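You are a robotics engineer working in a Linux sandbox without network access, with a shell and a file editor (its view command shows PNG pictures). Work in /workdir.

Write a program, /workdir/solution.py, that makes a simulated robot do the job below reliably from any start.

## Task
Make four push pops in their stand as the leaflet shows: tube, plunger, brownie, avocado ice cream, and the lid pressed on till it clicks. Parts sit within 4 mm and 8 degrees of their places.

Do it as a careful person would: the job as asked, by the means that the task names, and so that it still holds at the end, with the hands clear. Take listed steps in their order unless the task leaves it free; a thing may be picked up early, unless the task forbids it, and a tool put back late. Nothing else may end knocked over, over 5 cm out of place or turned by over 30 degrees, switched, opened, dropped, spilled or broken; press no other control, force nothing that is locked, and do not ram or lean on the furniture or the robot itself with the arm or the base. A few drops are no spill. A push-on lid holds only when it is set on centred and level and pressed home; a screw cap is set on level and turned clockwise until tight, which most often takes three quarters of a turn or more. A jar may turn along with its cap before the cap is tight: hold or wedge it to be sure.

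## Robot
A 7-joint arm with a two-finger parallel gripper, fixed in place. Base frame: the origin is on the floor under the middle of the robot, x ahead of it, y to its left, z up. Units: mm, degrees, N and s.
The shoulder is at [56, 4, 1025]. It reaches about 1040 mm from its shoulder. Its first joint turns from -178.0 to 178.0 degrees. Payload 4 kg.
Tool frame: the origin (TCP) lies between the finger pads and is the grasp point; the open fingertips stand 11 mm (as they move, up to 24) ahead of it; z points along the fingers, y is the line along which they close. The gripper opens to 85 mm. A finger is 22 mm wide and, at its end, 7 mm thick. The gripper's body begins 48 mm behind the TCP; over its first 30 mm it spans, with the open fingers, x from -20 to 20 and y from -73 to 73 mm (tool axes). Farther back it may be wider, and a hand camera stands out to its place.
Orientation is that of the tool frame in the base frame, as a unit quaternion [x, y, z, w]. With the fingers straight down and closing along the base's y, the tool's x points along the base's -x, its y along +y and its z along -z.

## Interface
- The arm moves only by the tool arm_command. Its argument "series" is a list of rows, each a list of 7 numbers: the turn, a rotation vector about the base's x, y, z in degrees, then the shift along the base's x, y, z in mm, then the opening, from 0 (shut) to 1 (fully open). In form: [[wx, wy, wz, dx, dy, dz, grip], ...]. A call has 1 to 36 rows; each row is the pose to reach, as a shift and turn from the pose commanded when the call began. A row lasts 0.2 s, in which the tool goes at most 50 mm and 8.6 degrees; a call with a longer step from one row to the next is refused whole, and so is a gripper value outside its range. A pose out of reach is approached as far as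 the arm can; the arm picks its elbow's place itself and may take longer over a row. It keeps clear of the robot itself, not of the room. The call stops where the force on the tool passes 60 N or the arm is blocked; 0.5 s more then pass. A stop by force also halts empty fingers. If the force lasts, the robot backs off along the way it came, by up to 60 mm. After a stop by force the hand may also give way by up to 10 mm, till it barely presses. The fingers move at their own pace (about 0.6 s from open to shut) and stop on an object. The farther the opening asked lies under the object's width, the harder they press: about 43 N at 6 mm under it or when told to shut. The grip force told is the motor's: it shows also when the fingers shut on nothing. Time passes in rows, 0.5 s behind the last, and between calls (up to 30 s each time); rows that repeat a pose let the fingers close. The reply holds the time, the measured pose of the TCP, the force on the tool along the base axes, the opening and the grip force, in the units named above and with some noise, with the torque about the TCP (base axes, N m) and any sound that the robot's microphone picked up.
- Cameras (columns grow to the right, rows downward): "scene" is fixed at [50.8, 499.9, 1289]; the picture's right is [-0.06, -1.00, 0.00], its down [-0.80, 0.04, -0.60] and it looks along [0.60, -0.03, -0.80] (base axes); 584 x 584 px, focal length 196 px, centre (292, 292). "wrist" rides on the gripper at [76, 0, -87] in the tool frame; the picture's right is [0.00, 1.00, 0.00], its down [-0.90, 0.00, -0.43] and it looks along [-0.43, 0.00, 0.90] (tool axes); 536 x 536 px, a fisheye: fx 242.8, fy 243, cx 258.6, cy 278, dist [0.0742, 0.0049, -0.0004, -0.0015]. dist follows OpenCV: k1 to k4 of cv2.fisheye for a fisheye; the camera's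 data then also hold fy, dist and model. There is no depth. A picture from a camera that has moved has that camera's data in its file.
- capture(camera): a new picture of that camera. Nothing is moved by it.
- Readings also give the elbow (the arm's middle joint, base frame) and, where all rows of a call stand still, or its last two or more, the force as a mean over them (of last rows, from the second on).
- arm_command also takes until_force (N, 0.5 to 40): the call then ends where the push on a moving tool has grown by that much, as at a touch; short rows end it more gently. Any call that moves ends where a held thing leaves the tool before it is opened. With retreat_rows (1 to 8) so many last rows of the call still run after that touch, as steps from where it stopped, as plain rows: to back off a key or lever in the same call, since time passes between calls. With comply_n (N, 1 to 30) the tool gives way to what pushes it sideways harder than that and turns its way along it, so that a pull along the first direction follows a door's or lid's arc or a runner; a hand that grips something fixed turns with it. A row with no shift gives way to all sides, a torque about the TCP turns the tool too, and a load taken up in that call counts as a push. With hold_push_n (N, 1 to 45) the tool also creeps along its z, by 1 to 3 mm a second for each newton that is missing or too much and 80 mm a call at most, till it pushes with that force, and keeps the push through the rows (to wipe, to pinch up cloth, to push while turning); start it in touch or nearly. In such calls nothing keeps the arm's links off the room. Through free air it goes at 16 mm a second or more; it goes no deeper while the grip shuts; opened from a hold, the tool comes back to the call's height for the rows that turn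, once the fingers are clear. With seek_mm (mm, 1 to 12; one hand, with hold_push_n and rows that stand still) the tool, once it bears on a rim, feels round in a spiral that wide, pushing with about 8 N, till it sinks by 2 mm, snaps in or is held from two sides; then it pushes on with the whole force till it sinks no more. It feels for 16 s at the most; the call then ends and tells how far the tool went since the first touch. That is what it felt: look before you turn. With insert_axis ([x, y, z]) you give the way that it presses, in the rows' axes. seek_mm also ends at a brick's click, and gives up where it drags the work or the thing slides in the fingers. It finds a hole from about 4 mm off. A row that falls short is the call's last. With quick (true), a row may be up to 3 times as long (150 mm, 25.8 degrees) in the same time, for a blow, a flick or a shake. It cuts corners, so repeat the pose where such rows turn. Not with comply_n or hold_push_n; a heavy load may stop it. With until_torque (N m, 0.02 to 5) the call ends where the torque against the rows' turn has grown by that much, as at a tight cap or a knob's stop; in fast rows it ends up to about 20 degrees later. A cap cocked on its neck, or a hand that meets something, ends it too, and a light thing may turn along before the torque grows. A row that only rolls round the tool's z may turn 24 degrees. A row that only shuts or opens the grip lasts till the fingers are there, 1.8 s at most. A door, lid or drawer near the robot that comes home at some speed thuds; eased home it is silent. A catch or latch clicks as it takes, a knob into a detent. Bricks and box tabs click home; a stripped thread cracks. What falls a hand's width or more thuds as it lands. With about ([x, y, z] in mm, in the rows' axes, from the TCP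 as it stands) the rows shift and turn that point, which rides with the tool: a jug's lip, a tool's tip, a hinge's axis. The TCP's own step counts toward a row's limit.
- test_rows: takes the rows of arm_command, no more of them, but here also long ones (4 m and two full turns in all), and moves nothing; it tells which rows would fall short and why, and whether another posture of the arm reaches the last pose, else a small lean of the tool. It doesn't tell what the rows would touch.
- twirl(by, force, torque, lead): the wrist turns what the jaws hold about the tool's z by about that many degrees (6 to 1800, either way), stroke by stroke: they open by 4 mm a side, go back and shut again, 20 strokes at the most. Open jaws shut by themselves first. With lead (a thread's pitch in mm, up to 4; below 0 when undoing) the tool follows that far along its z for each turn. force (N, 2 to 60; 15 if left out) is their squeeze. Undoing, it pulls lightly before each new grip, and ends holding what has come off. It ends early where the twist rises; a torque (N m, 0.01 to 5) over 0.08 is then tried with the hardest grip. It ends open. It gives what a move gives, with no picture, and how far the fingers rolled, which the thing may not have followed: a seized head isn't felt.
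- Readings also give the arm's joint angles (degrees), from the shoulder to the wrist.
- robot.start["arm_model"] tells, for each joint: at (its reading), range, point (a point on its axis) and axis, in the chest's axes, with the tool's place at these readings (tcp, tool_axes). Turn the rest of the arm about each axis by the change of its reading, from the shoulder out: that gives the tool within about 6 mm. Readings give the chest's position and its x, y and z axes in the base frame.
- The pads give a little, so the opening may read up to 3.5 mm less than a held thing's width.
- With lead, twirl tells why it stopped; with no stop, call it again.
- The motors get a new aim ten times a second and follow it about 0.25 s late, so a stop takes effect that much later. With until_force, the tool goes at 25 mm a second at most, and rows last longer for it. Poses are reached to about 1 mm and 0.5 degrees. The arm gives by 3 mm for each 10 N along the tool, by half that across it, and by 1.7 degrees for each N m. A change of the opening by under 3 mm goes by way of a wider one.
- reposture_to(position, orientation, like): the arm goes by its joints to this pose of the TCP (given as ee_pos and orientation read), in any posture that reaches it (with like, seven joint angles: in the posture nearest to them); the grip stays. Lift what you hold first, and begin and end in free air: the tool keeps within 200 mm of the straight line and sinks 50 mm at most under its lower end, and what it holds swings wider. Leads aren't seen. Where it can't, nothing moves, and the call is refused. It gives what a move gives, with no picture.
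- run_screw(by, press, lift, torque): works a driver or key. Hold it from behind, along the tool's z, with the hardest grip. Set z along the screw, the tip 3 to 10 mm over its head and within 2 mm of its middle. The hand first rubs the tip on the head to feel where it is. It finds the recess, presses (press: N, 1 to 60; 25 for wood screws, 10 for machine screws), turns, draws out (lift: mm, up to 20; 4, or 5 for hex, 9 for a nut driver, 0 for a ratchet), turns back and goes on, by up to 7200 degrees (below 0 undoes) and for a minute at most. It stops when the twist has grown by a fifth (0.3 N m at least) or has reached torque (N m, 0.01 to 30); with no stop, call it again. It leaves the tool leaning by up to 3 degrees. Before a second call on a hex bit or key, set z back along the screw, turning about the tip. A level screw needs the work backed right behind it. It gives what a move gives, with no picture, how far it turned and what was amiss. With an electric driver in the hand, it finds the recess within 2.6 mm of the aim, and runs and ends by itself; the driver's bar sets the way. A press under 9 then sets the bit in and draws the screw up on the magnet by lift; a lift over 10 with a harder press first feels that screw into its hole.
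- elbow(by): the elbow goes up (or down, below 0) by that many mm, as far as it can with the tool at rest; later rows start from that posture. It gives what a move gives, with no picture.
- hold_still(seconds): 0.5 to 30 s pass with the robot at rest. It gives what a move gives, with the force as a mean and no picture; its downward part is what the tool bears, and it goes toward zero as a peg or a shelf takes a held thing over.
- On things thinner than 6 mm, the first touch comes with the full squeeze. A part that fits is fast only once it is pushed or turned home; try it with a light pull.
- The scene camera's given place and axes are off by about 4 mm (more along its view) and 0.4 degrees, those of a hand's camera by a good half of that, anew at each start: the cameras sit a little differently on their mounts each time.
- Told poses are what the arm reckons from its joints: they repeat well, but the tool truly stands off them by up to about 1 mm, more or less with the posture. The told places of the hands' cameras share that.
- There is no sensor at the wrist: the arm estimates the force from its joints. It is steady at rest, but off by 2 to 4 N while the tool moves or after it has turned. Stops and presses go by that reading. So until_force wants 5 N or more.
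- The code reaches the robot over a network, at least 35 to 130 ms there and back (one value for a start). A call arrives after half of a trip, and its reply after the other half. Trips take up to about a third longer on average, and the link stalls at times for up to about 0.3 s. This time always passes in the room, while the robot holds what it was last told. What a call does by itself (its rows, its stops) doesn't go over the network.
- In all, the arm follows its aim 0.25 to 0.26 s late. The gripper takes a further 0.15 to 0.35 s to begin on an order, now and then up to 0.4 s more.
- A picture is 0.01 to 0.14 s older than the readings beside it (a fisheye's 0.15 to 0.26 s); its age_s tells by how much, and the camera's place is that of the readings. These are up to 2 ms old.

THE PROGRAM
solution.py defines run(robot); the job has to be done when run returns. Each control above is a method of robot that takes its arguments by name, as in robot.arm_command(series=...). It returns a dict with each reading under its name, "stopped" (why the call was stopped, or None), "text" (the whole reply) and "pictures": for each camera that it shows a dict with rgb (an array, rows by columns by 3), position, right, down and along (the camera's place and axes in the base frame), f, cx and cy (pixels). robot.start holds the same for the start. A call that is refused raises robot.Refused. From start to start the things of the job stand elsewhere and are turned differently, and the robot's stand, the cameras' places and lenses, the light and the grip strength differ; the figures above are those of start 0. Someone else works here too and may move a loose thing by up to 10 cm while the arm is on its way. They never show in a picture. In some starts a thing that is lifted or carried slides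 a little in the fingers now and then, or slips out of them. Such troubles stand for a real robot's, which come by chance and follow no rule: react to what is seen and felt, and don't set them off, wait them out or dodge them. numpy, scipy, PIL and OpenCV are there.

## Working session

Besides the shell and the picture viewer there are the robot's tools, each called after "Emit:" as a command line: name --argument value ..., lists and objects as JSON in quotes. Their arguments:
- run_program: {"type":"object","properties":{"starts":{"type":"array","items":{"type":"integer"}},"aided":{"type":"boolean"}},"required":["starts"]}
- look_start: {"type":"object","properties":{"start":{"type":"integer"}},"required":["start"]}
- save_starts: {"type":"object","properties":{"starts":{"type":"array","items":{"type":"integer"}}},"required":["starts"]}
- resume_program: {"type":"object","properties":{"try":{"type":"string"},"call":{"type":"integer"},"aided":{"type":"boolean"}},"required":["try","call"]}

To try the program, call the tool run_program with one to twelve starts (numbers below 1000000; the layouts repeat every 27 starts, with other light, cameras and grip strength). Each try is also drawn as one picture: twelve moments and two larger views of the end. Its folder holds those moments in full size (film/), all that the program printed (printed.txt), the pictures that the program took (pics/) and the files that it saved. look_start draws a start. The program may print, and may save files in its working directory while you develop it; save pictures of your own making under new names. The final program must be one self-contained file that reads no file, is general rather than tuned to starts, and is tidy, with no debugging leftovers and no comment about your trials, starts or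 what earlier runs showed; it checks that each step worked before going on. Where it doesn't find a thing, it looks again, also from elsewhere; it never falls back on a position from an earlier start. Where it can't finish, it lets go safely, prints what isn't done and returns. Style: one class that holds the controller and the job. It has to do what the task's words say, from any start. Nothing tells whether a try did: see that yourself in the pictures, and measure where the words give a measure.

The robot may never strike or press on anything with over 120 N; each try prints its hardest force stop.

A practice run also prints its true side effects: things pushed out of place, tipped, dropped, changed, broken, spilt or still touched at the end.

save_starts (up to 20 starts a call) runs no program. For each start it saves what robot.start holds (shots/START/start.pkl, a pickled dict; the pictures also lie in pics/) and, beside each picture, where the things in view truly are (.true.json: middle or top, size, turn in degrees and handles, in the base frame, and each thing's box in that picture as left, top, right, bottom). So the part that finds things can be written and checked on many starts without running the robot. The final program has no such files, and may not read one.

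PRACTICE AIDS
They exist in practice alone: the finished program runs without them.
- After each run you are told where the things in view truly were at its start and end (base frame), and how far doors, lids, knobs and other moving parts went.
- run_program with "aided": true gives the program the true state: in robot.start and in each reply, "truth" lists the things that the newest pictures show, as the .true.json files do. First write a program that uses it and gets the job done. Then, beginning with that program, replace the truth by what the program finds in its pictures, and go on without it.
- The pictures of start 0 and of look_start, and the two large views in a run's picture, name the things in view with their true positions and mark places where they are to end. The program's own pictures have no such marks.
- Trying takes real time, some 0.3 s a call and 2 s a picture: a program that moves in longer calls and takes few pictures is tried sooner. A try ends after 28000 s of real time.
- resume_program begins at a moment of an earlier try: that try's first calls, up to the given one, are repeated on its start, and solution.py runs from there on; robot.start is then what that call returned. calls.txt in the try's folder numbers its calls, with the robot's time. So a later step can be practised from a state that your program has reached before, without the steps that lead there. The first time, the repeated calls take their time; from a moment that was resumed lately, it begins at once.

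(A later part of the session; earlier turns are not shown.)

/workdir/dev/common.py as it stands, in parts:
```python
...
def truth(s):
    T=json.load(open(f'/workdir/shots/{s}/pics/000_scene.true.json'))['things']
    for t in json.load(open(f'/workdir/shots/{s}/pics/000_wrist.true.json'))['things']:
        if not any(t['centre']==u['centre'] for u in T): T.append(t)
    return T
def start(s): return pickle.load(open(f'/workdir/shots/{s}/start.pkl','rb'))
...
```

View /workdir/v/a.png

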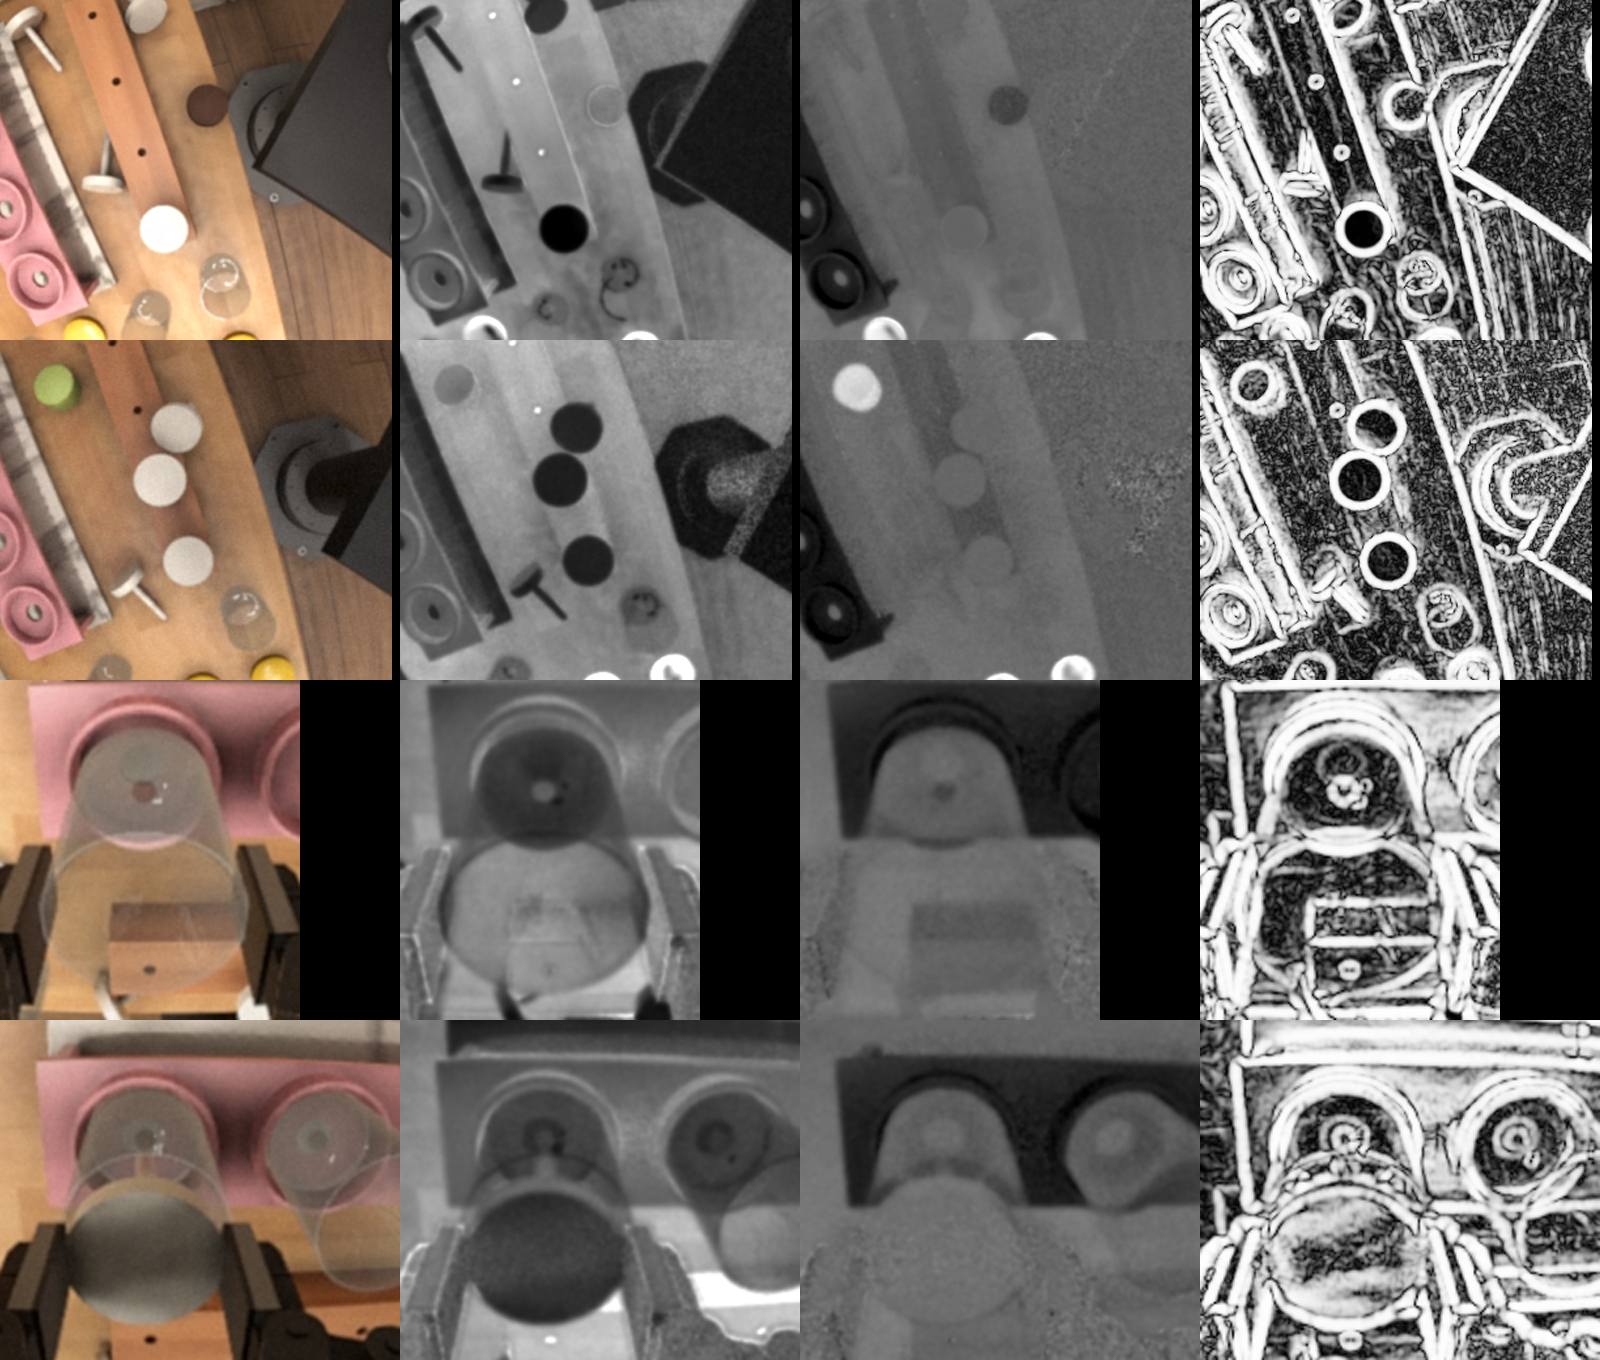

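```bash
cd /workdir && ls -la . dev src runs v | head -120 && cat src/00_head.py
```

```text
.:
total 48
drwxr-xr-x  9 agent agent 4096 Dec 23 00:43 .
drwxr-xr-x 22 root  root  4096 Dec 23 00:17 ..
drwxr-xr-x  2 agent agent 4096 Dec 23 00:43 dev
drwxr-xr-x  2 agent agent 4096 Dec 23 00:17 pics
drwxr-xr-x 19 agent agent 4096 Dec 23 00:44 runs
drwxr-xr-x 34 agent agent 4096 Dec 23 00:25 shots
-rw-r--r--  1 agent agent 4977 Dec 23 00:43 solution.py
drwxr-xr-x  2 agent agent 4096 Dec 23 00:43 src
drwxr-xr-x  3 agent agent 4096 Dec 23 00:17 start0
drwxr-xr-x  2 agent agent 4096 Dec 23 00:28 v

dev:
total 48
drwxr-xr-x 2 agent agent 4096 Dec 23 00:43 .
drwxr-xr-x 9 agent agent 4096 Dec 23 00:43 ..
-rw-r--r-- 1 agent agent 2780 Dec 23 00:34 base.py
-rw-r--r-- 1 agent agent  176 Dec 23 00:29 cam10.npy
-rw-r--r-- 1 agent agent 3446 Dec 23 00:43 collect.py
-rw-r--r-- 1 agent agent 1638 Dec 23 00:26 common.py
-rw-r--r-- 1 agent agent 4903 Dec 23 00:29 fit0.py
-rw-r--r-- 1 agent agent 1800 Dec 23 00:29 kin0.py
-rw-r--r-- 1 agent agent  658 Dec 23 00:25 mont.py
-rw-r--r-- 1 agent agent  585 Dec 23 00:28 show.py
-rw-r--r-- 1 agent agent 1116 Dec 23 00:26 top.py

runs:
total 76
drwxr-xr-x 19 agent agent 4096 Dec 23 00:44 .
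drwxr-xr-x  9 agent agent 4096 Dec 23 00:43 ..
drwxr-xr-x  3 agent agent 4096 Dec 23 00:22 002_start1
drwxr-xr-x  4 agent agent 4096 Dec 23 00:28 004_start10
drwxr-xr-x  4 agent agent 4096 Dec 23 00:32 005_start10
drwxr-xr-x  4 agent agent 4096 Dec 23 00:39 006_start10
drwxr-xr-x  4 agent agent 4096 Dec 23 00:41 007_start10
drwxr-xr-x  4 agent agent 4096 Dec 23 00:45 008_start0
drwxr-xr-x  4 agent agent 4096 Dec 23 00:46 008_start1
drwxr-xr-x  4 agent agent 4096 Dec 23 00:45 008_start13
drwxr-xr-x  4 agent agent 4096 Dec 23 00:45 008_start15
drwxr-xr-x  4 agent agent 4096 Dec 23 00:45 008_start2
drwxr-xr-x  4 agent agent 4096 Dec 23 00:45 008_start22
drwxr-xr-x  4 agent agent 4096 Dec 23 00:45 008_start23
drwxr-xr-x  4 agent agent 4096 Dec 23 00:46 008_start3
drwxr-xr-x  4 agent agent 4096 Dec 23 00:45 008_start4
drwxr-xr-x  4 agent agent 4096 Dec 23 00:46 008_start5
drwxr-xr-x  4 agent agent 4096 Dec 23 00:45 008_start6
drwxr-xr-x  4 agent agent 4096 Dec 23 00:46 008_start8

src:
total 12
drwxr-xr-x 2 agent agent 4096 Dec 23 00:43 .
drwxr-xr-x 9 agent agent 4096 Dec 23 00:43 ..
-rw-r--r-- 1 agent agent 1531 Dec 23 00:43 00_head.py

v:
total 20640
drwxr-xr-x 2 agent agent    4096 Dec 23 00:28 .
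drwxr-xr-x 9 agent agent    4096 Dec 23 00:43 ..
-rw-r--r-- 1 agent agent 1935936 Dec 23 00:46 a.png
-rw-r--r-- 1 agent agent 3028214 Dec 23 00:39 b.png
-rw-r--r-- 1 agent agent 4751040 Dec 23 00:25 m0.png
-rw-r--r-- 1 agent agent 4481630 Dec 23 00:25 m18.png
-rw-r--r-- 1 agent agent 4584073 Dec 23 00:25 m9.png
-rw-r--r-- 1 agent agent 2333795 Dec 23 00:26 top.png
"""Assembles four push pops in their stand: tubes, plungers, brownies, ice cream, lids."""
from types import SimpleNamespace as Record

import cv2
import numpy as np
from scipy.optimize import least_squares
from scipy.spatial.transform import Rotation

UP = np.array([0.0, 0.0, 1.0])
TABLE = 740.0
TRAVEL = 1005.0
WRIST = 309.5


def unit(v):
    return v / (np.linalg.norm(v, axis=-1, keepdims=True) + 1e-12)


def heading(degrees):
    """The level unit vector at this angle from the base's x."""
    a = np.radians(degrees)
    return np.stack([np.cos(a), np.sin(a), np.zeros_like(a)], -1)


def bearing(v):
    return np.degrees(np.arctan2(v[..., 1], v[..., 0]))


def wrap(degrees):
    return (degrees + 180.0) % 360.0 - 180.0


def turn(vector):
    """The matrix of a rotation vector given in degrees."""
    return Rotation.from_rotvec(vector, degrees=True).as_matrix()


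def turn_between(start, end):
    return Rotation.from_matrix(end @ start.T).as_rotvec(degrees=True)


def swing(a, b):
    """The rotation vector, in degrees, of the shortest turn from direction a to b."""
    normal = np.cross(a, b)
    return unit(normal) * np.degrees(np.arctan2(np.linalg.norm(normal), a @ b))


def fingers_down(yaw):
    """Tool axes with the fingers straight down and the camera toward this bearing."""
    return np.column_stack([heading(yaw), heading(yaw - 90.0), -UP])


def tool_yaw(axes):
    """The bearing of the camera once the tool is swung upright."""
    return bearing(turn(swing(axes[:, 2], -UP)) @ axes[:, 0])
```

```bash
cd /workdir && cat dev/common.py dev/fit0.py dev/kin0.py dev/base.py dev/collect.py dev/show.py
```

```text
import pickle,json,numpy as np,cv2
from PIL import Image
def project(p,P):
    P=np.asarray(P,float)
    R=np.array([p['right'],p['down'],p['along']],float)
    q=(P-np.asarray(p['position'],float))@R.T
    if p.get('model')=='fisheye':
        r=np.hypot(q[...,0],q[...,1])+1e-9
        th=np.arctan2(r,q[...,2]); k=p['dist']; t2=th*th
        d=th*(1+t2*(k[0]+t2*(k[1]+t2*(k[2]+t2*k[3]))))
        return np.stack([p['cx']+p['f']*d*q[...,0]/r,p['cy']+p['fy']*d*q[...,1]/r],-1)
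    z=np.maximum(q[...,2],1e-3)
    return np.stack([p['cx']+p['f']*q[...,0]/z,p['cy']+p['f']*q[...,1]/z],-1)
def truth(s):
    T=json.load(open(f'/workdir/shots/{s}/pics/000_scene.true.json'))['things']
    for t in json.load(open(f'/workdir/shots/{s}/pics/000_wrist.true.json'))['things']:
        if not any(t['centre']==u['centre'] for u in T): T.append(t)
    return T
def start(s): return pickle.load(open(f'/workdir/shots/{s}/start.pkl','rb'))
def standframe(T):
    st=[t for t in T if 'stand' in t['name']][0]
    c=np.array(st['centre'][:2]); a=np.radians(st['yaw']+90)
    u=np.array([np.cos(a),np.sin(a)])
    if u@c<0:u=-u
    return c,u,np.array([-u[1],u[0]])
def loadpic(path):
    path=path[:-4] if path.endswith('.png') else path
    p=json.load(open(path+'.json')); p['rgb']=np.array(Image.open(path+'.png').convert('RGB')); return p
def grid(ims,n):
    h=max(i.shape[0] for i in ims); w=max(i.shape[1] for i in ims)
    o=np.zeros((h*((len(ims)+n-1)//n),w*n,3),np.uint8)
    for k,i in enumerate(ims): o[k//n*h:k//n*h+i.shape[0],k%n*w:k%n*w+i.shape[1]]=i
    return o
def save(name,im): Image.fromarray(im).save('/workdir/v/'+name+'.png')
from common import *
from scipy.optimize import least_squares
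from scipy.spatial.transform import Rotation as Rot
from scipy import ndimage as ndi
def adj(p,x):
    q=dict(p); R=np.array([p['right'],p['down'],p['along']])
    q['position']=np.array(p['position'])+x[:3]@R
    R=Rot.from_rotvec(x[3:6],degrees=True).as_matrix()@R
    q['right'],q['down'],q['along']=R; return q
def edges(im,a,n,k):
    s=np.arange(-k,k+.01,.5); t=np.stack([-n[:,1],n[:,0]],1)
    pr=0
    for o in (-1,0,1):
        m=(a[:,None]+s[None,:,None]*n[:,None]+o*t[:,None]).astype(np.float32)
        pr=pr+cv2.remap(im,m[...,0],m[...,1],cv2.INTER_CUBIC)/3
    g=np.linalg.norm(pr[:,2:]-pr[:,:-2],axis=-1)
    i=g[:,1:-1].argmax(1)+1; r=np.arange(len(a))
    l,c,h=g[r,i-1],g[r,i],g[r,i+1]
    ok=(c>=l)&(c>=h)&(c>6)
    return s[1:-1][i]+.25*(l-h)/np.minimum(l-2*c+h,-1e-6),ok
def circ(c,r,n=40):
    a=np.arange(n)*2*np.pi/n; e=np.stack([np.cos(a),np.sin(a),0*a],1)
    return np.array(c)+r*e,np.stack([-e[:,1],e[:,0],0*a],1)
def fit(pics,model,x,prior,ks=(5,3,2,2,2),cam=None):
    x0=x.copy()
    A=lambda p,x: adj(p,x[:6] if cam is None else cam)
    for k in ks:
        obs=[]
        P,T=model(x)
        for p in pics:
            q=A(p,x); a=project(q,P); t=project(q,P+T*.1)-a; t/=np.linalg.norm(t,axis=1)[:,None]; n=np.stack([t[:,1],-t[:,0]],1)
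            d,ok=edges(p['rgb'].astype(np.float32),a,n,k)
            ok&=(np.hypot(a[:,0]-258,a[:,1]-278)<270)&(a[:,1]<308)&(a.min(1)>5)&(a[:,0]<530)
            obs.append((a+d[:,None]*n,n,ok))
        def res(x):
            P,_=model(x)
            return np.concatenate([((project(A(p,x),P)-e)*n).sum(1)[ok] for p,(e,n,ok) in zip(pics,obs)]+[(x-x0)/prior])
        r=least_squares(res,x,loss='cauchy',f_scale=.4); x=r.x
    print(np.round(x,2),np.median(abs(r.fun)),len(r.fun))
    return x
def ray(p,px):
    d=(np.array(px,float)-[p['cx'],p['cy']])/[p['f'],p.get('fy',p['f'])]
    R=np.array([p['right'],p['down'],p['along']])
    if p.get('model')!='fisheye':
        v=np.array([*d,1]); return v/np.linalg.norm(v)@R
    r=np.linalg.norm(d); th=r
    for _ in range(20): t2=th*th; k=p['dist']; th=r/(1+t2*(k[0]+t2*(k[1]+t2*(k[2]+t2*k[3]))))
    return np.array([*(d/r*np.sin(th)),np.cos(th)])@R
def tri(obs):
    A=0;b=0
    for p,px in obs:
        d=ray(p,px); M=np.eye(3)-np.outer(d,d); A=A+M; b=b+M@np.array(p['position'])
    return np.linalg.solve(A,b).round(1)
def onz(p,px,z):
    d=ray(p,px); o=np.array(p['position']); return (o+d*(z-o[2])/d[2]).round(1)
if __name__=='__main__':
    L={n:loadpic(f'../runs/004_start10/pics/{n:03d}_wrist') for n in (4,6,8,11,13,15,18,21,0)}
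    pics=[L[n] for n in (4,6,8,11,13,15,18,21)]
    print(tri([(L[15],(335/1.3,(731-572)/1.3)),(L[4],(219/1.3,198/1.3)),(L[11],((1165-911)/1.7,92/1.7))]))
    def model(x):
        cx,cy,yaw,sp,zh,rh=x[6:12]
        o=[circ([cx-np.sin(np.radians(yaw))*sp*k,cy+sp*k,zh],rh,24) for k in(-1.5,-.5,.5,1.5)]
        return [np.vstack(a) for a in zip(*o)]
    x=fit(pics,model,np.array([0,0,0,0,0,0,585,0,0,75,820,8.]),np.array([10]*12))
    def model2(x):
        cx,cy,yaw,sp,zh,rh,zt,ri,ro=x[6:]
        o=[circ([cx-np.sin(np.radians(yaw))*sp*k,cy+sp*k,z],r,n) for k in(-1.5,-.5,.5,1.5) for z,r,n in((zh,rh,24),(zt,ri,48),(zt,ro,48))]
        return [np.vstack(a) for a in zip(*o)]
    x=fit(pics,model2,np.r_[x,832,27.5,30.5],np.array([10]*15),ks=(3,2,2,2,2))
    np.save('cam10.npy',x[:6])
    L={n:adj(p,x) for n,p in L.items()}
    print('rack hole',tri([(L[15],(149/1.3,(762-572)/1.3)),(L[8],(697/1.7,562/1.7)),(L[11],((1230-911)/1.7,454/1.7))]))
    print('rack corners',[onz(L[11],((a-911)/1.7,b/1.7),776) for a,b in((1179,408),(1186,496),(1673,417),(1661,492),(1515,455),(1631,457),(1222,454),(1238,454))])
    print('table end',[onz(L[18],((a-697)/1.3,(b-572)/1.3),740) for a,b in((1000,1006),(1250,997),(1345,988),(880,1005))])
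    print('leaf bottom',[onz(L[21],((a-911)/1.7,(b-748)/1.7),740) for a,b in((1589,920),(1146,1190))])
    S=loadpic('../runs/004_start10/pics/000_scene')
    print('leaf top',tri([(L[21],((1787-911)/1.7,(1443-748)/1.7)),(S,(754-584,226))]))
    print('plunger',[onz(L[13],(a/1.7,(b-748)/1.7),z) for a,b,z in((587,916,743),(645,1026,761),(654,1042,763),(715,990,763),(703,978,761),(625,963,751),(634,955,751))])
    print('lid',[onz(L[8],(a/1.7,b/1.7),z) for a,b,z in((230,235,752),(354,232,752),(292,169,752),(292,296,752))])
    ims=[]
    for n,c,z in((8,(566,236),745),(8,(474,219),745),(8,(675,229),745),(8,(566,236),814),(8,(474,219),814),(6,(566,236),814)):
        X,Y=np.meshgrid(np.arange(35,-35,-.2),np.arange(35,-35,-.2),indexing='ij')
        m=project(L[n],np.dstack([X+c[0],Y+c[1],X*0+z])).astype(np.float32)
        im=cv2.remap(L[n]['rgb'],m[...,0],m[...,1],cv2.INTER_CUBIC); im=np.clip((im.astype(float)-im.mean((0,1)))*3+128,0,255).astype(np.uint8)
        im[::25,::25]=(255,0,0); ims.append(im)
    save('a',grid(ims,3))
from common import *
from base import down
from scipy.spatial.transform import Rotation as Rot
M=start(10)['arm_model']; print(M)
at=np.array(M['at']);pt=np.array(M['point'])+[0,0,1024.8];ax=np.array(M['axis'])
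def fk(q):
    R=np.eye(3);t=np.zeros(3);P=[];A=[]
    for i in range(7):
        P.append(R@pt[i]+t);A.append(R@ax[i])
        r=Rot.from_rotvec(ax[i]*np.radians(q[i]-at[i])).as_matrix()
        t=t+R@(pt[i]-r@pt[i]);R=R@r
    p=R@(np.array(M['tcp'])+[0,0,1024.8])+t
    P=np.array(P);A=np.array(A)
    return p,R@np.array(M['tool_axes']).T,np.vstack([np.cross(A,p-P).T/1000,A.T]),P
q=at.copy();p,R,_,_=fk(q)
for tp,tR,real in [([435,0,1080],down(-100),'2 9 3 91 0 81 -100'),([485,0,1050],down(0),'-7  17 -10  86   3  77  -2'),([485,250,950],down(0),'22  30 -13  85   8  66 -37'),([485,250,850],down(0),'22  38 -13  93  10  50 -39'),([435,50,880],down(0),''),([585,0,880],down(0),'-8  39 -13  84  10  58  -8'),([585,0,950],down(90),'-20  38 -36  77  23  72  73'),([535,-250,950],down(90),'-48  40 -37  74  24  73 100'),([535,0,1000],down(130),'-30  33 -50  82  26  76 108'),([735,0,950],down(150,30),'-12  44 -38  76  57  56 108'),([535,0,1050],down(90),'-24  28 -40  76  18  83  75'),([380,280,1100],down(120),'7  23 -52  77  18  89  62'),([380,280,1100],down(30),''),([380,280,1100],down(-60),'31   16  -15   78    4   86 -105')]:
    p0,R0=p,R; w=Rot.from_matrix(tR@R0.T).as_rotvec()
    for k in np.linspace(0,1,40):
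        for _ in range(3):
            p,R,J,P=fk(q)
            e=np.r_[(p0+(tp-p0)*k-p)/1000,Rot.from_matrix(Rot.from_rotvec(w*k).as_matrix()@R0@R.T).as_rotvec()]
            q+=np.degrees(np.linalg.pinv(J)@e)
    print(q.round(0),real,P[3].round(0))
print(fk(np.zeros(7))[0],fk(np.zeros(7))[1].round(3),fk(np.zeros(7))[3].round(1),fk(np.zeros(7))[2][3:].round(3))
import numpy as np, cv2, time, pickle
from scipy.spatial.transform import Rotation as Rot
def down(yaw, tilt=0.0, roll=0.0):
    """tool x toward yaw; tilt>0 leans the hand's body toward tool x"""
    return Rot.from_euler('z', yaw, degrees=True).as_matrix() @ Rot.from_euler('x', roll, degrees=True).as_matrix() @ Rot.from_euler('y', tilt, degrees=True).as_matrix() @ np.diag([1., -1, -1])
class B:
    def __init__(s, robot):
        s.r = robot; s.last = robot.start
        s.p = np.array(s.last['ee_pos'], float); s.R = Rot.from_quat(s.last['orientation']).as_matrix(); s.g = min(1, s.last['width'] / 85)
        s.T = robot.start.get('truth')
        st = [t for t in (s.T or []) if 'stand' in t['name']]
        if st:
            st = st[0]
            s.c = np.array(st['centre'][:2] + [0.]); a = np.radians(st['yaw'] + 90)
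            u = np.array([np.cos(a), np.sin(a), 0])
            if u @ s.c < 0: u = -u
            s.u = u; s.v = np.array([-u[1], u[0], 0]); s.a = np.degrees(np.arctan2(u[1], u[0]))
    def W(s, u, v, z): return s.c + u * s.u + v * s.v + np.array([0, 0, z])
    def move(s, p=None, R=None, g=None, step=45, rs=8, hold=0, **kw):
        p = s.p if p is None else np.array(p, float); R = s.R if R is None else R
        if g is not None: s.g = g
        while True:
            w = Rot.from_matrix(R @ s.R.T).as_rotvec(degrees=True); d = p - s.p
            n = max(1, int(np.ceil(max(np.linalg.norm(d) / step, np.linalg.norm(w) / rs))))
            m = min(n, 36 - hold)
            rows = [[*(w * k / n), *(d * k / n), s.g] for k in range(1, m + 1)]
            rows += [rows[-1]] * hold
            t0 = time.time()
            s.last = r = s.r.arm_command(series=[[float(x) for x in q] for q in rows], **kw)
            s.p = s.p + d * m / n; s.R = Rot.from_rotvec(w * m / n, degrees=True).as_matrix() @ s.R
            ex=[l[:110] for l in r['text'].split('\n') if l.split(':')[0] not in ('t','ee_pos','orientation','wrist_force','torque','width','gripper_force','joint angles','elbow','chest position','chest axes','mean force','stops so far') and 'joints allow' not in l]
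            if ex or kw or hold: print('mv', r['ee_pos'], 'F', r['wrist_force'], 'w', r['width'], r['gripper_force'], 't', r['t'], ex)
            if r['stopped'] or 'hold_push_n' in kw or 'comply_n' in kw:
                s.p = np.array(r['ee_pos'], float); s.R = Rot.from_quat(r['orientation']).as_matrix(); return r
            if m == n: return r
    def cap(s, c='wrist'):
        return s.r.capture(camera=c)
    def tr(s, name, near, rad=30):
        r = s.cap()
        print('   TRUTH', [(t['name'][-9:],t['centre'],t['tilt']) for t in r['truth'] if name in t['name'] and np.hypot(t['centre'][0]-near[0],t['centre'][1]-near[1])<rad])
        return r['truth']
class P:
    def __init__(self, robot):
        self.robot = robot
        self.model = robot.start["arm_model"]
        self.chest = np.array(robot.start["chest position"], float)
        self.base = self.chest + np.array(self.model["point"][0]) * [1, 1, 0]
        self.opening = 85.0
        self.read(robot.start)
        self.aim = (self.pos, self.axes)
    def read(self, reply):
        self.reply = reply
        self.pos = np.array(reply["ee_pos"], float)
        self.axes = Rotation.from_quat(reply["orientation"]).as_matrix()
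        self.joints = np.array(reply["joint angles"], float)
        if reply['stopped'] or 'reach' in reply['text'] or 'leant' in reply['text']: print(reply['text'])
    def follow(self, poses):
        for first in range(0, len(poses), 36):
            chunk = poses[first:first + 36]
            rows = [[*turn_between(self.aim[1], axes), *(pos - self.aim[0]), self.opening / 85] for pos, axes in chunk]
            self.read(self.robot.arm_command(series=np.array(rows).tolist()))
            self.aim = chunk[-1]
    def cross(self, pos, yaw):
        p0, y0 = self.aim[0], tool_yaw(self.aim[1])
        a0, a1 = bearing(p0 - self.base), bearing(pos - self.base)
        r0 = self.joints[6] + wrap(y0 - a0 - self.joints[6]); r1 = np.clip(wrap(yaw - a1), -165, 165)
        dy = r1 - r0 + wrap(a1 - a0)
        n = int(max(np.linalg.norm(pos - p0) / 45, abs(dy) / 8)) + 1
        self.follow([(p0 + (pos - p0) * k / n, fingers_down(y0 + dy * k / n)) for k in range(1, n + 1)])
        if abs(self.joints[2]) > 15:
            j = self.joints[2]; self.read(self.robot.elbow(by=200)); self.log.append((round(j), round(self.joints[2])))
    def go(self):
        import pickle
        self.log = []
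        T = self.robot.start['truth']
        st = [t for t in T if 'stand' in t['name']][0]
        c = np.array(st['centre'][:2] + [0.]); a = st['yaw'] + 90
        if heading(a) @ c < 0: a += 180
        W = lambda u, v, z: c + u * heading(a) + v * heading(a + 90) + z * UP
        p0 = self.pos; p1 = W(-70, 0, 1080)
        da = wrap(bearing(p1 - self.base) - bearing(p0 - self.base)); y0 = tool_yaw(self.axes)
        n = int(max(np.linalg.norm(p1 - p0) / 45, abs(da) / 8)) + 1
        self.follow([(p0 + (p1 - p0) * k / n, fingers_down(y0 + da * k / n)) for k in range(1, n + 1)])
        if self.joints[1] < 0 or abs(self.joints[2]) > 45:
            az = bearing(p1 - self.base); rel = np.clip(self.joints[6], -140, 140); q = self.joints
            self.read(self.robot.reposture_to(position=p1.tolist(), orientation=Rotation.from_matrix(fingers_down(az + rel)).as_quat().tolist(), like=[float(az), 15, 0, 85, 0, 80, float(rel)]))
            self.aim = (self.pos, self.axes); print(q.round(), self.joints.round())
        truth = {}
        for u, v, z, yaw in [(-70, 0, 1080, 0), (0, -76, 950, 90), (20, 290, 1005, 20), (20, 100, 1005, 0), (20, -100, 1005, 0), (30, -260, 1005, -10), (-110, -230, 1005, -120), (-130, -40, 1005, -140), (-150, 150, 1005, -110), (-150, 350, 1005, -95), (0, 76, 950, -90)]:
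            self.cross(W(u, v, z), a + yaw)
            self.robot.hold_still(seconds=0.5)
            r = self.robot.capture(camera='wrist')
            for t in r['truth'] + T: truth[t['name'], tuple(t['centre'])] = t
        pickle.dump(list(truth.values()), open('truth.pkl', 'wb'))
        print(len(truth), self.log, (self.pos - self.aim[0]).round(1))
def run(robot):
    P(robot).go()
import sys; sys.path.insert(0,'/workdir/dev')
from common import *
import glob
# show.py run out cols scale crop names...
run,out,cols,sc,crop=sys.argv[1:6]
d=glob.glob(f'/workdir/runs/{run}*')[0]
ims=[]
for n in sys.argv[6:]:
    f=sorted(glob.glob(f'{d}/pics/{int(n):03d}_*.png'))[0]
    im=np.array(Image.open(f).convert('RGB'))
    if crop!='-':
        a,b,c,e=map(int,crop.split(',')); im=im[b:e,a:c]
    im=cv2.resize(im,None,fx=float(sc),fy=float(sc),interpolation=cv2.INTER_CUBIC)
    cv2.putText(im,n,(5,20),0,0.6,(255,255,0),2); ims.append(im)
save(out,grid(ims,int(cols)))
```

```bash
cd /workdir && ls runs/008_start0/pics runs/008_start0; python dev/show.py 008_start0 a 4 0.9 - 1 2 3 4 5 6 7 8 9 10 11 2>&1 | tail -1; python - <<'E'
import pickle
T=pickle.load(open('/workdir/runs/008_start0/truth.pkl','rb'))
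for t in T: print({k:v for k,v in t.items() if k!='box'})
s=pickle.load(open('/workdir/shots/10/start.pkl','rb'))
print(s['arm_model'])
E
```

```text
runs/008_start0:
calls.txt
film
film.png
pics
printed.txt
solution.py
truth.pkl

runs/008_start0/pics:
000_scene.json
000_scene.png
000_wrist.json
000_wrist.png
008_wrist.json
008_wrist.png
013_wrist.json
013_wrist.png
016_wrist.json
016_wrist.png
020_wrist.json
020_wrist.png
023_wrist.json
023_wrist.png
027_wrist.json
027_wrist.png
032_wrist.json
032_wrist.png
036_wrist.json
036_wrist.png
041_wrist.json
041_wrist.png
044_wrist.json
044_wrist.png
048_wrist.json
048_wrist.png
IndexError: list index out of range
{'name': 'push pop stand', 'centre': [414.0, 414.0, 786.0], 'size': [330.0, 96.0, 92.0], 'yaw': -45.0, 'tilt': 0, 'foot_top_z': [740.0, 832.0]}
{'name': 'push pop tube', 'centre': [109.0, 424.0, 777.0], 'size': [50.0, 50.0, 74.0], 'yaw': 165.0, 'tilt': 0, 'foot_top_z': [740.0, 814.0]}
{'name': 'plunger', 'centre': [181.0, 492.0, 753.0], 'size': [43.0, 43.0, 72.0], 'yaw': -7.0, 'tilt': 74, 'foot_top_z': [722.0, 783.0]}
{'name': 'brownie round', 'centre': [582.0, 32.0, 751.0], 'size': [42.0, 42.0, 22.0], 'yaw': 164.0, 'tilt': 0, 'foot_top_z': [740.0, 762.0]}
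{'name': 'avocado ice cream round', 'centre': [528.0, -17.0, 755.0], 'size': [42.0, 42.0, 30.0], 'yaw': -22.0, 'tilt': 0, 'foot_top_z': [740.0, 770.0]}
{'name': 'push pop tube', 'centre': [324.0, 373.0, 777.0], 'size': [50.0, 50.0, 74.0], 'yaw': 133.0, 'tilt': 0, 'foot_top_z': [740.0, 814.0]}
{'name': 'plunger', 'centre': [440.0, 527.0, 752.0], 'size': [43.0, 43.0, 72.0], 'yaw': -30.0, 'tilt': 74, 'foot_top_z': [718.0, 786.0]}
{'name': 'brownie round', 'centre': [428.0, 269.0, 751.0], 'size': [42.0, 42.0, 22.0], 'yaw': 154.0, 'tilt': 0, 'foot_top_z': [740.0, 762.0]}
{'name': 'avocado ice cream round', 'centre': [639.0, 90.0, 755.0], 'size': [42.0, 42.0, 30.0], 'yaw': 28.0, 'tilt': 0, 'foot_top_z': [740.0, 770.0]}
{'name': 'push pop tube', 'centre': [266.0, 581.0, 777.0], 'size': [50.0, 50.0, 74.0], 'yaw': 158.0, 'tilt': 0, 'foot_top_z': [740.0, 814.0]}
{'name': 'plunger', 'centre': [264.0, 213.0, 745.0], 'size': [43.0, 43.0, 72.0], 'yaw': 119.0, 'tilt': 62, 'foot_top_z': [706.0, 784.0]}
{'name': 'brownie round', 'centre': [478.0, 153.0, 755.0], 'size': [42.0, 42.0, 22.0], 'yaw': 107.0, 'tilt': 0, 'foot_top_z': [744.0, 766.0]}
{'name': 'avocado ice cream round', 'centre': [628.0, 228.0, 759.0], 'size': [42.0, 42.0, 30.0], 'yaw': -37.0, 'tilt': 0, 'foot_top_z': [744.0, 774.0]}
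{'name': 'push pop tube', 'centre': [367.0, 775.0, 777.0], 'size': [50.0, 50.0, 74.0], 'yaw': 147.0, 'tilt': 0, 'foot_top_z': [740.0, 814.0]}
{'name': 'plunger', 'centre': [325.0, 166.0, 749.0], 'size': [43.0, 43.0, 72.0], 'yaw': 137.0, 'tilt': 67, 'foot_top_z': [715.0, 783.0]}
{'name': 'brownie round', 'centre': [540.0, 187.0, 755.0], 'size': [42.0, 42.0, 22.0], 'yaw': 29.0, 'tilt': 0, 'foot_top_z': [744.0, 766.0]}
{'at': [-12.09, 12.84, 21.82, 82.21, -4.75, 85.84, -146.26], 'range': [[-175.0, 175.0], [-126.0, 126.0], [-175.0, 175.0], [2.0, 145.0], [-175.0, 175.0], [-117.0, 117.0], [-175.0, 175.0]], 'point': [[60.0, 0.0, -128.4], [58.9, -5.3, 0.0], [103.2, -21.3, 205.1], [152.4, -25.8, 409.7], [328.8, -136.0, 394.2], [416.7, -194.6, 386.5], [416.9, -194.5, 219.1]], 'axis': [[0.0, 0.0, 1.0], [0.2095, 0.9778, 0.0], [-0.2172, 0.0466, -0.975], [0.5488, 0.8318, -0.0826], [-0.8292, 0.5543, 0.0722], [0.5557, 0.8314, 0.0], [-0.0003, 0.0002, 1.0]], 'slides': [False, False, False, False, False, False, False], 'tcp': [416.9, -194.5, 77.0], 'tool_axes': [[-1.0, 0.0004, -0.0003], [0.0004, 1.0, -0.0002], [0.0003, -0.0002, -1.0]]}
```

View /workdir/start0/pics/000_scene.png

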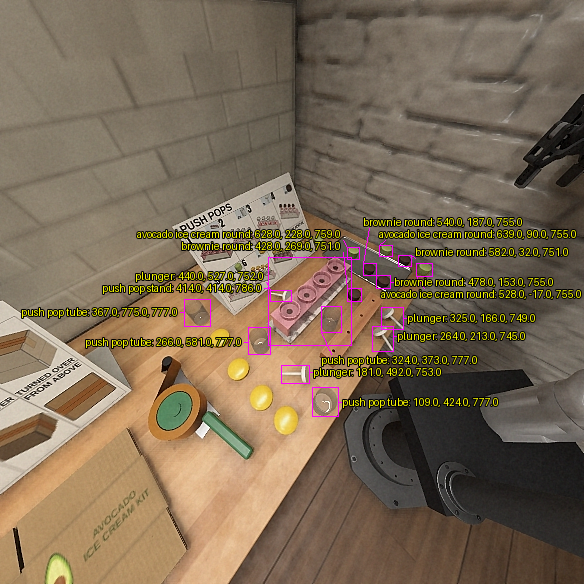

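```bash
cd /workdir && python dev/show.py 008_start0 a 4 0.9 - 8 13 16 20 23 27 32 36 41 44 48
```

```text
(no output)
```

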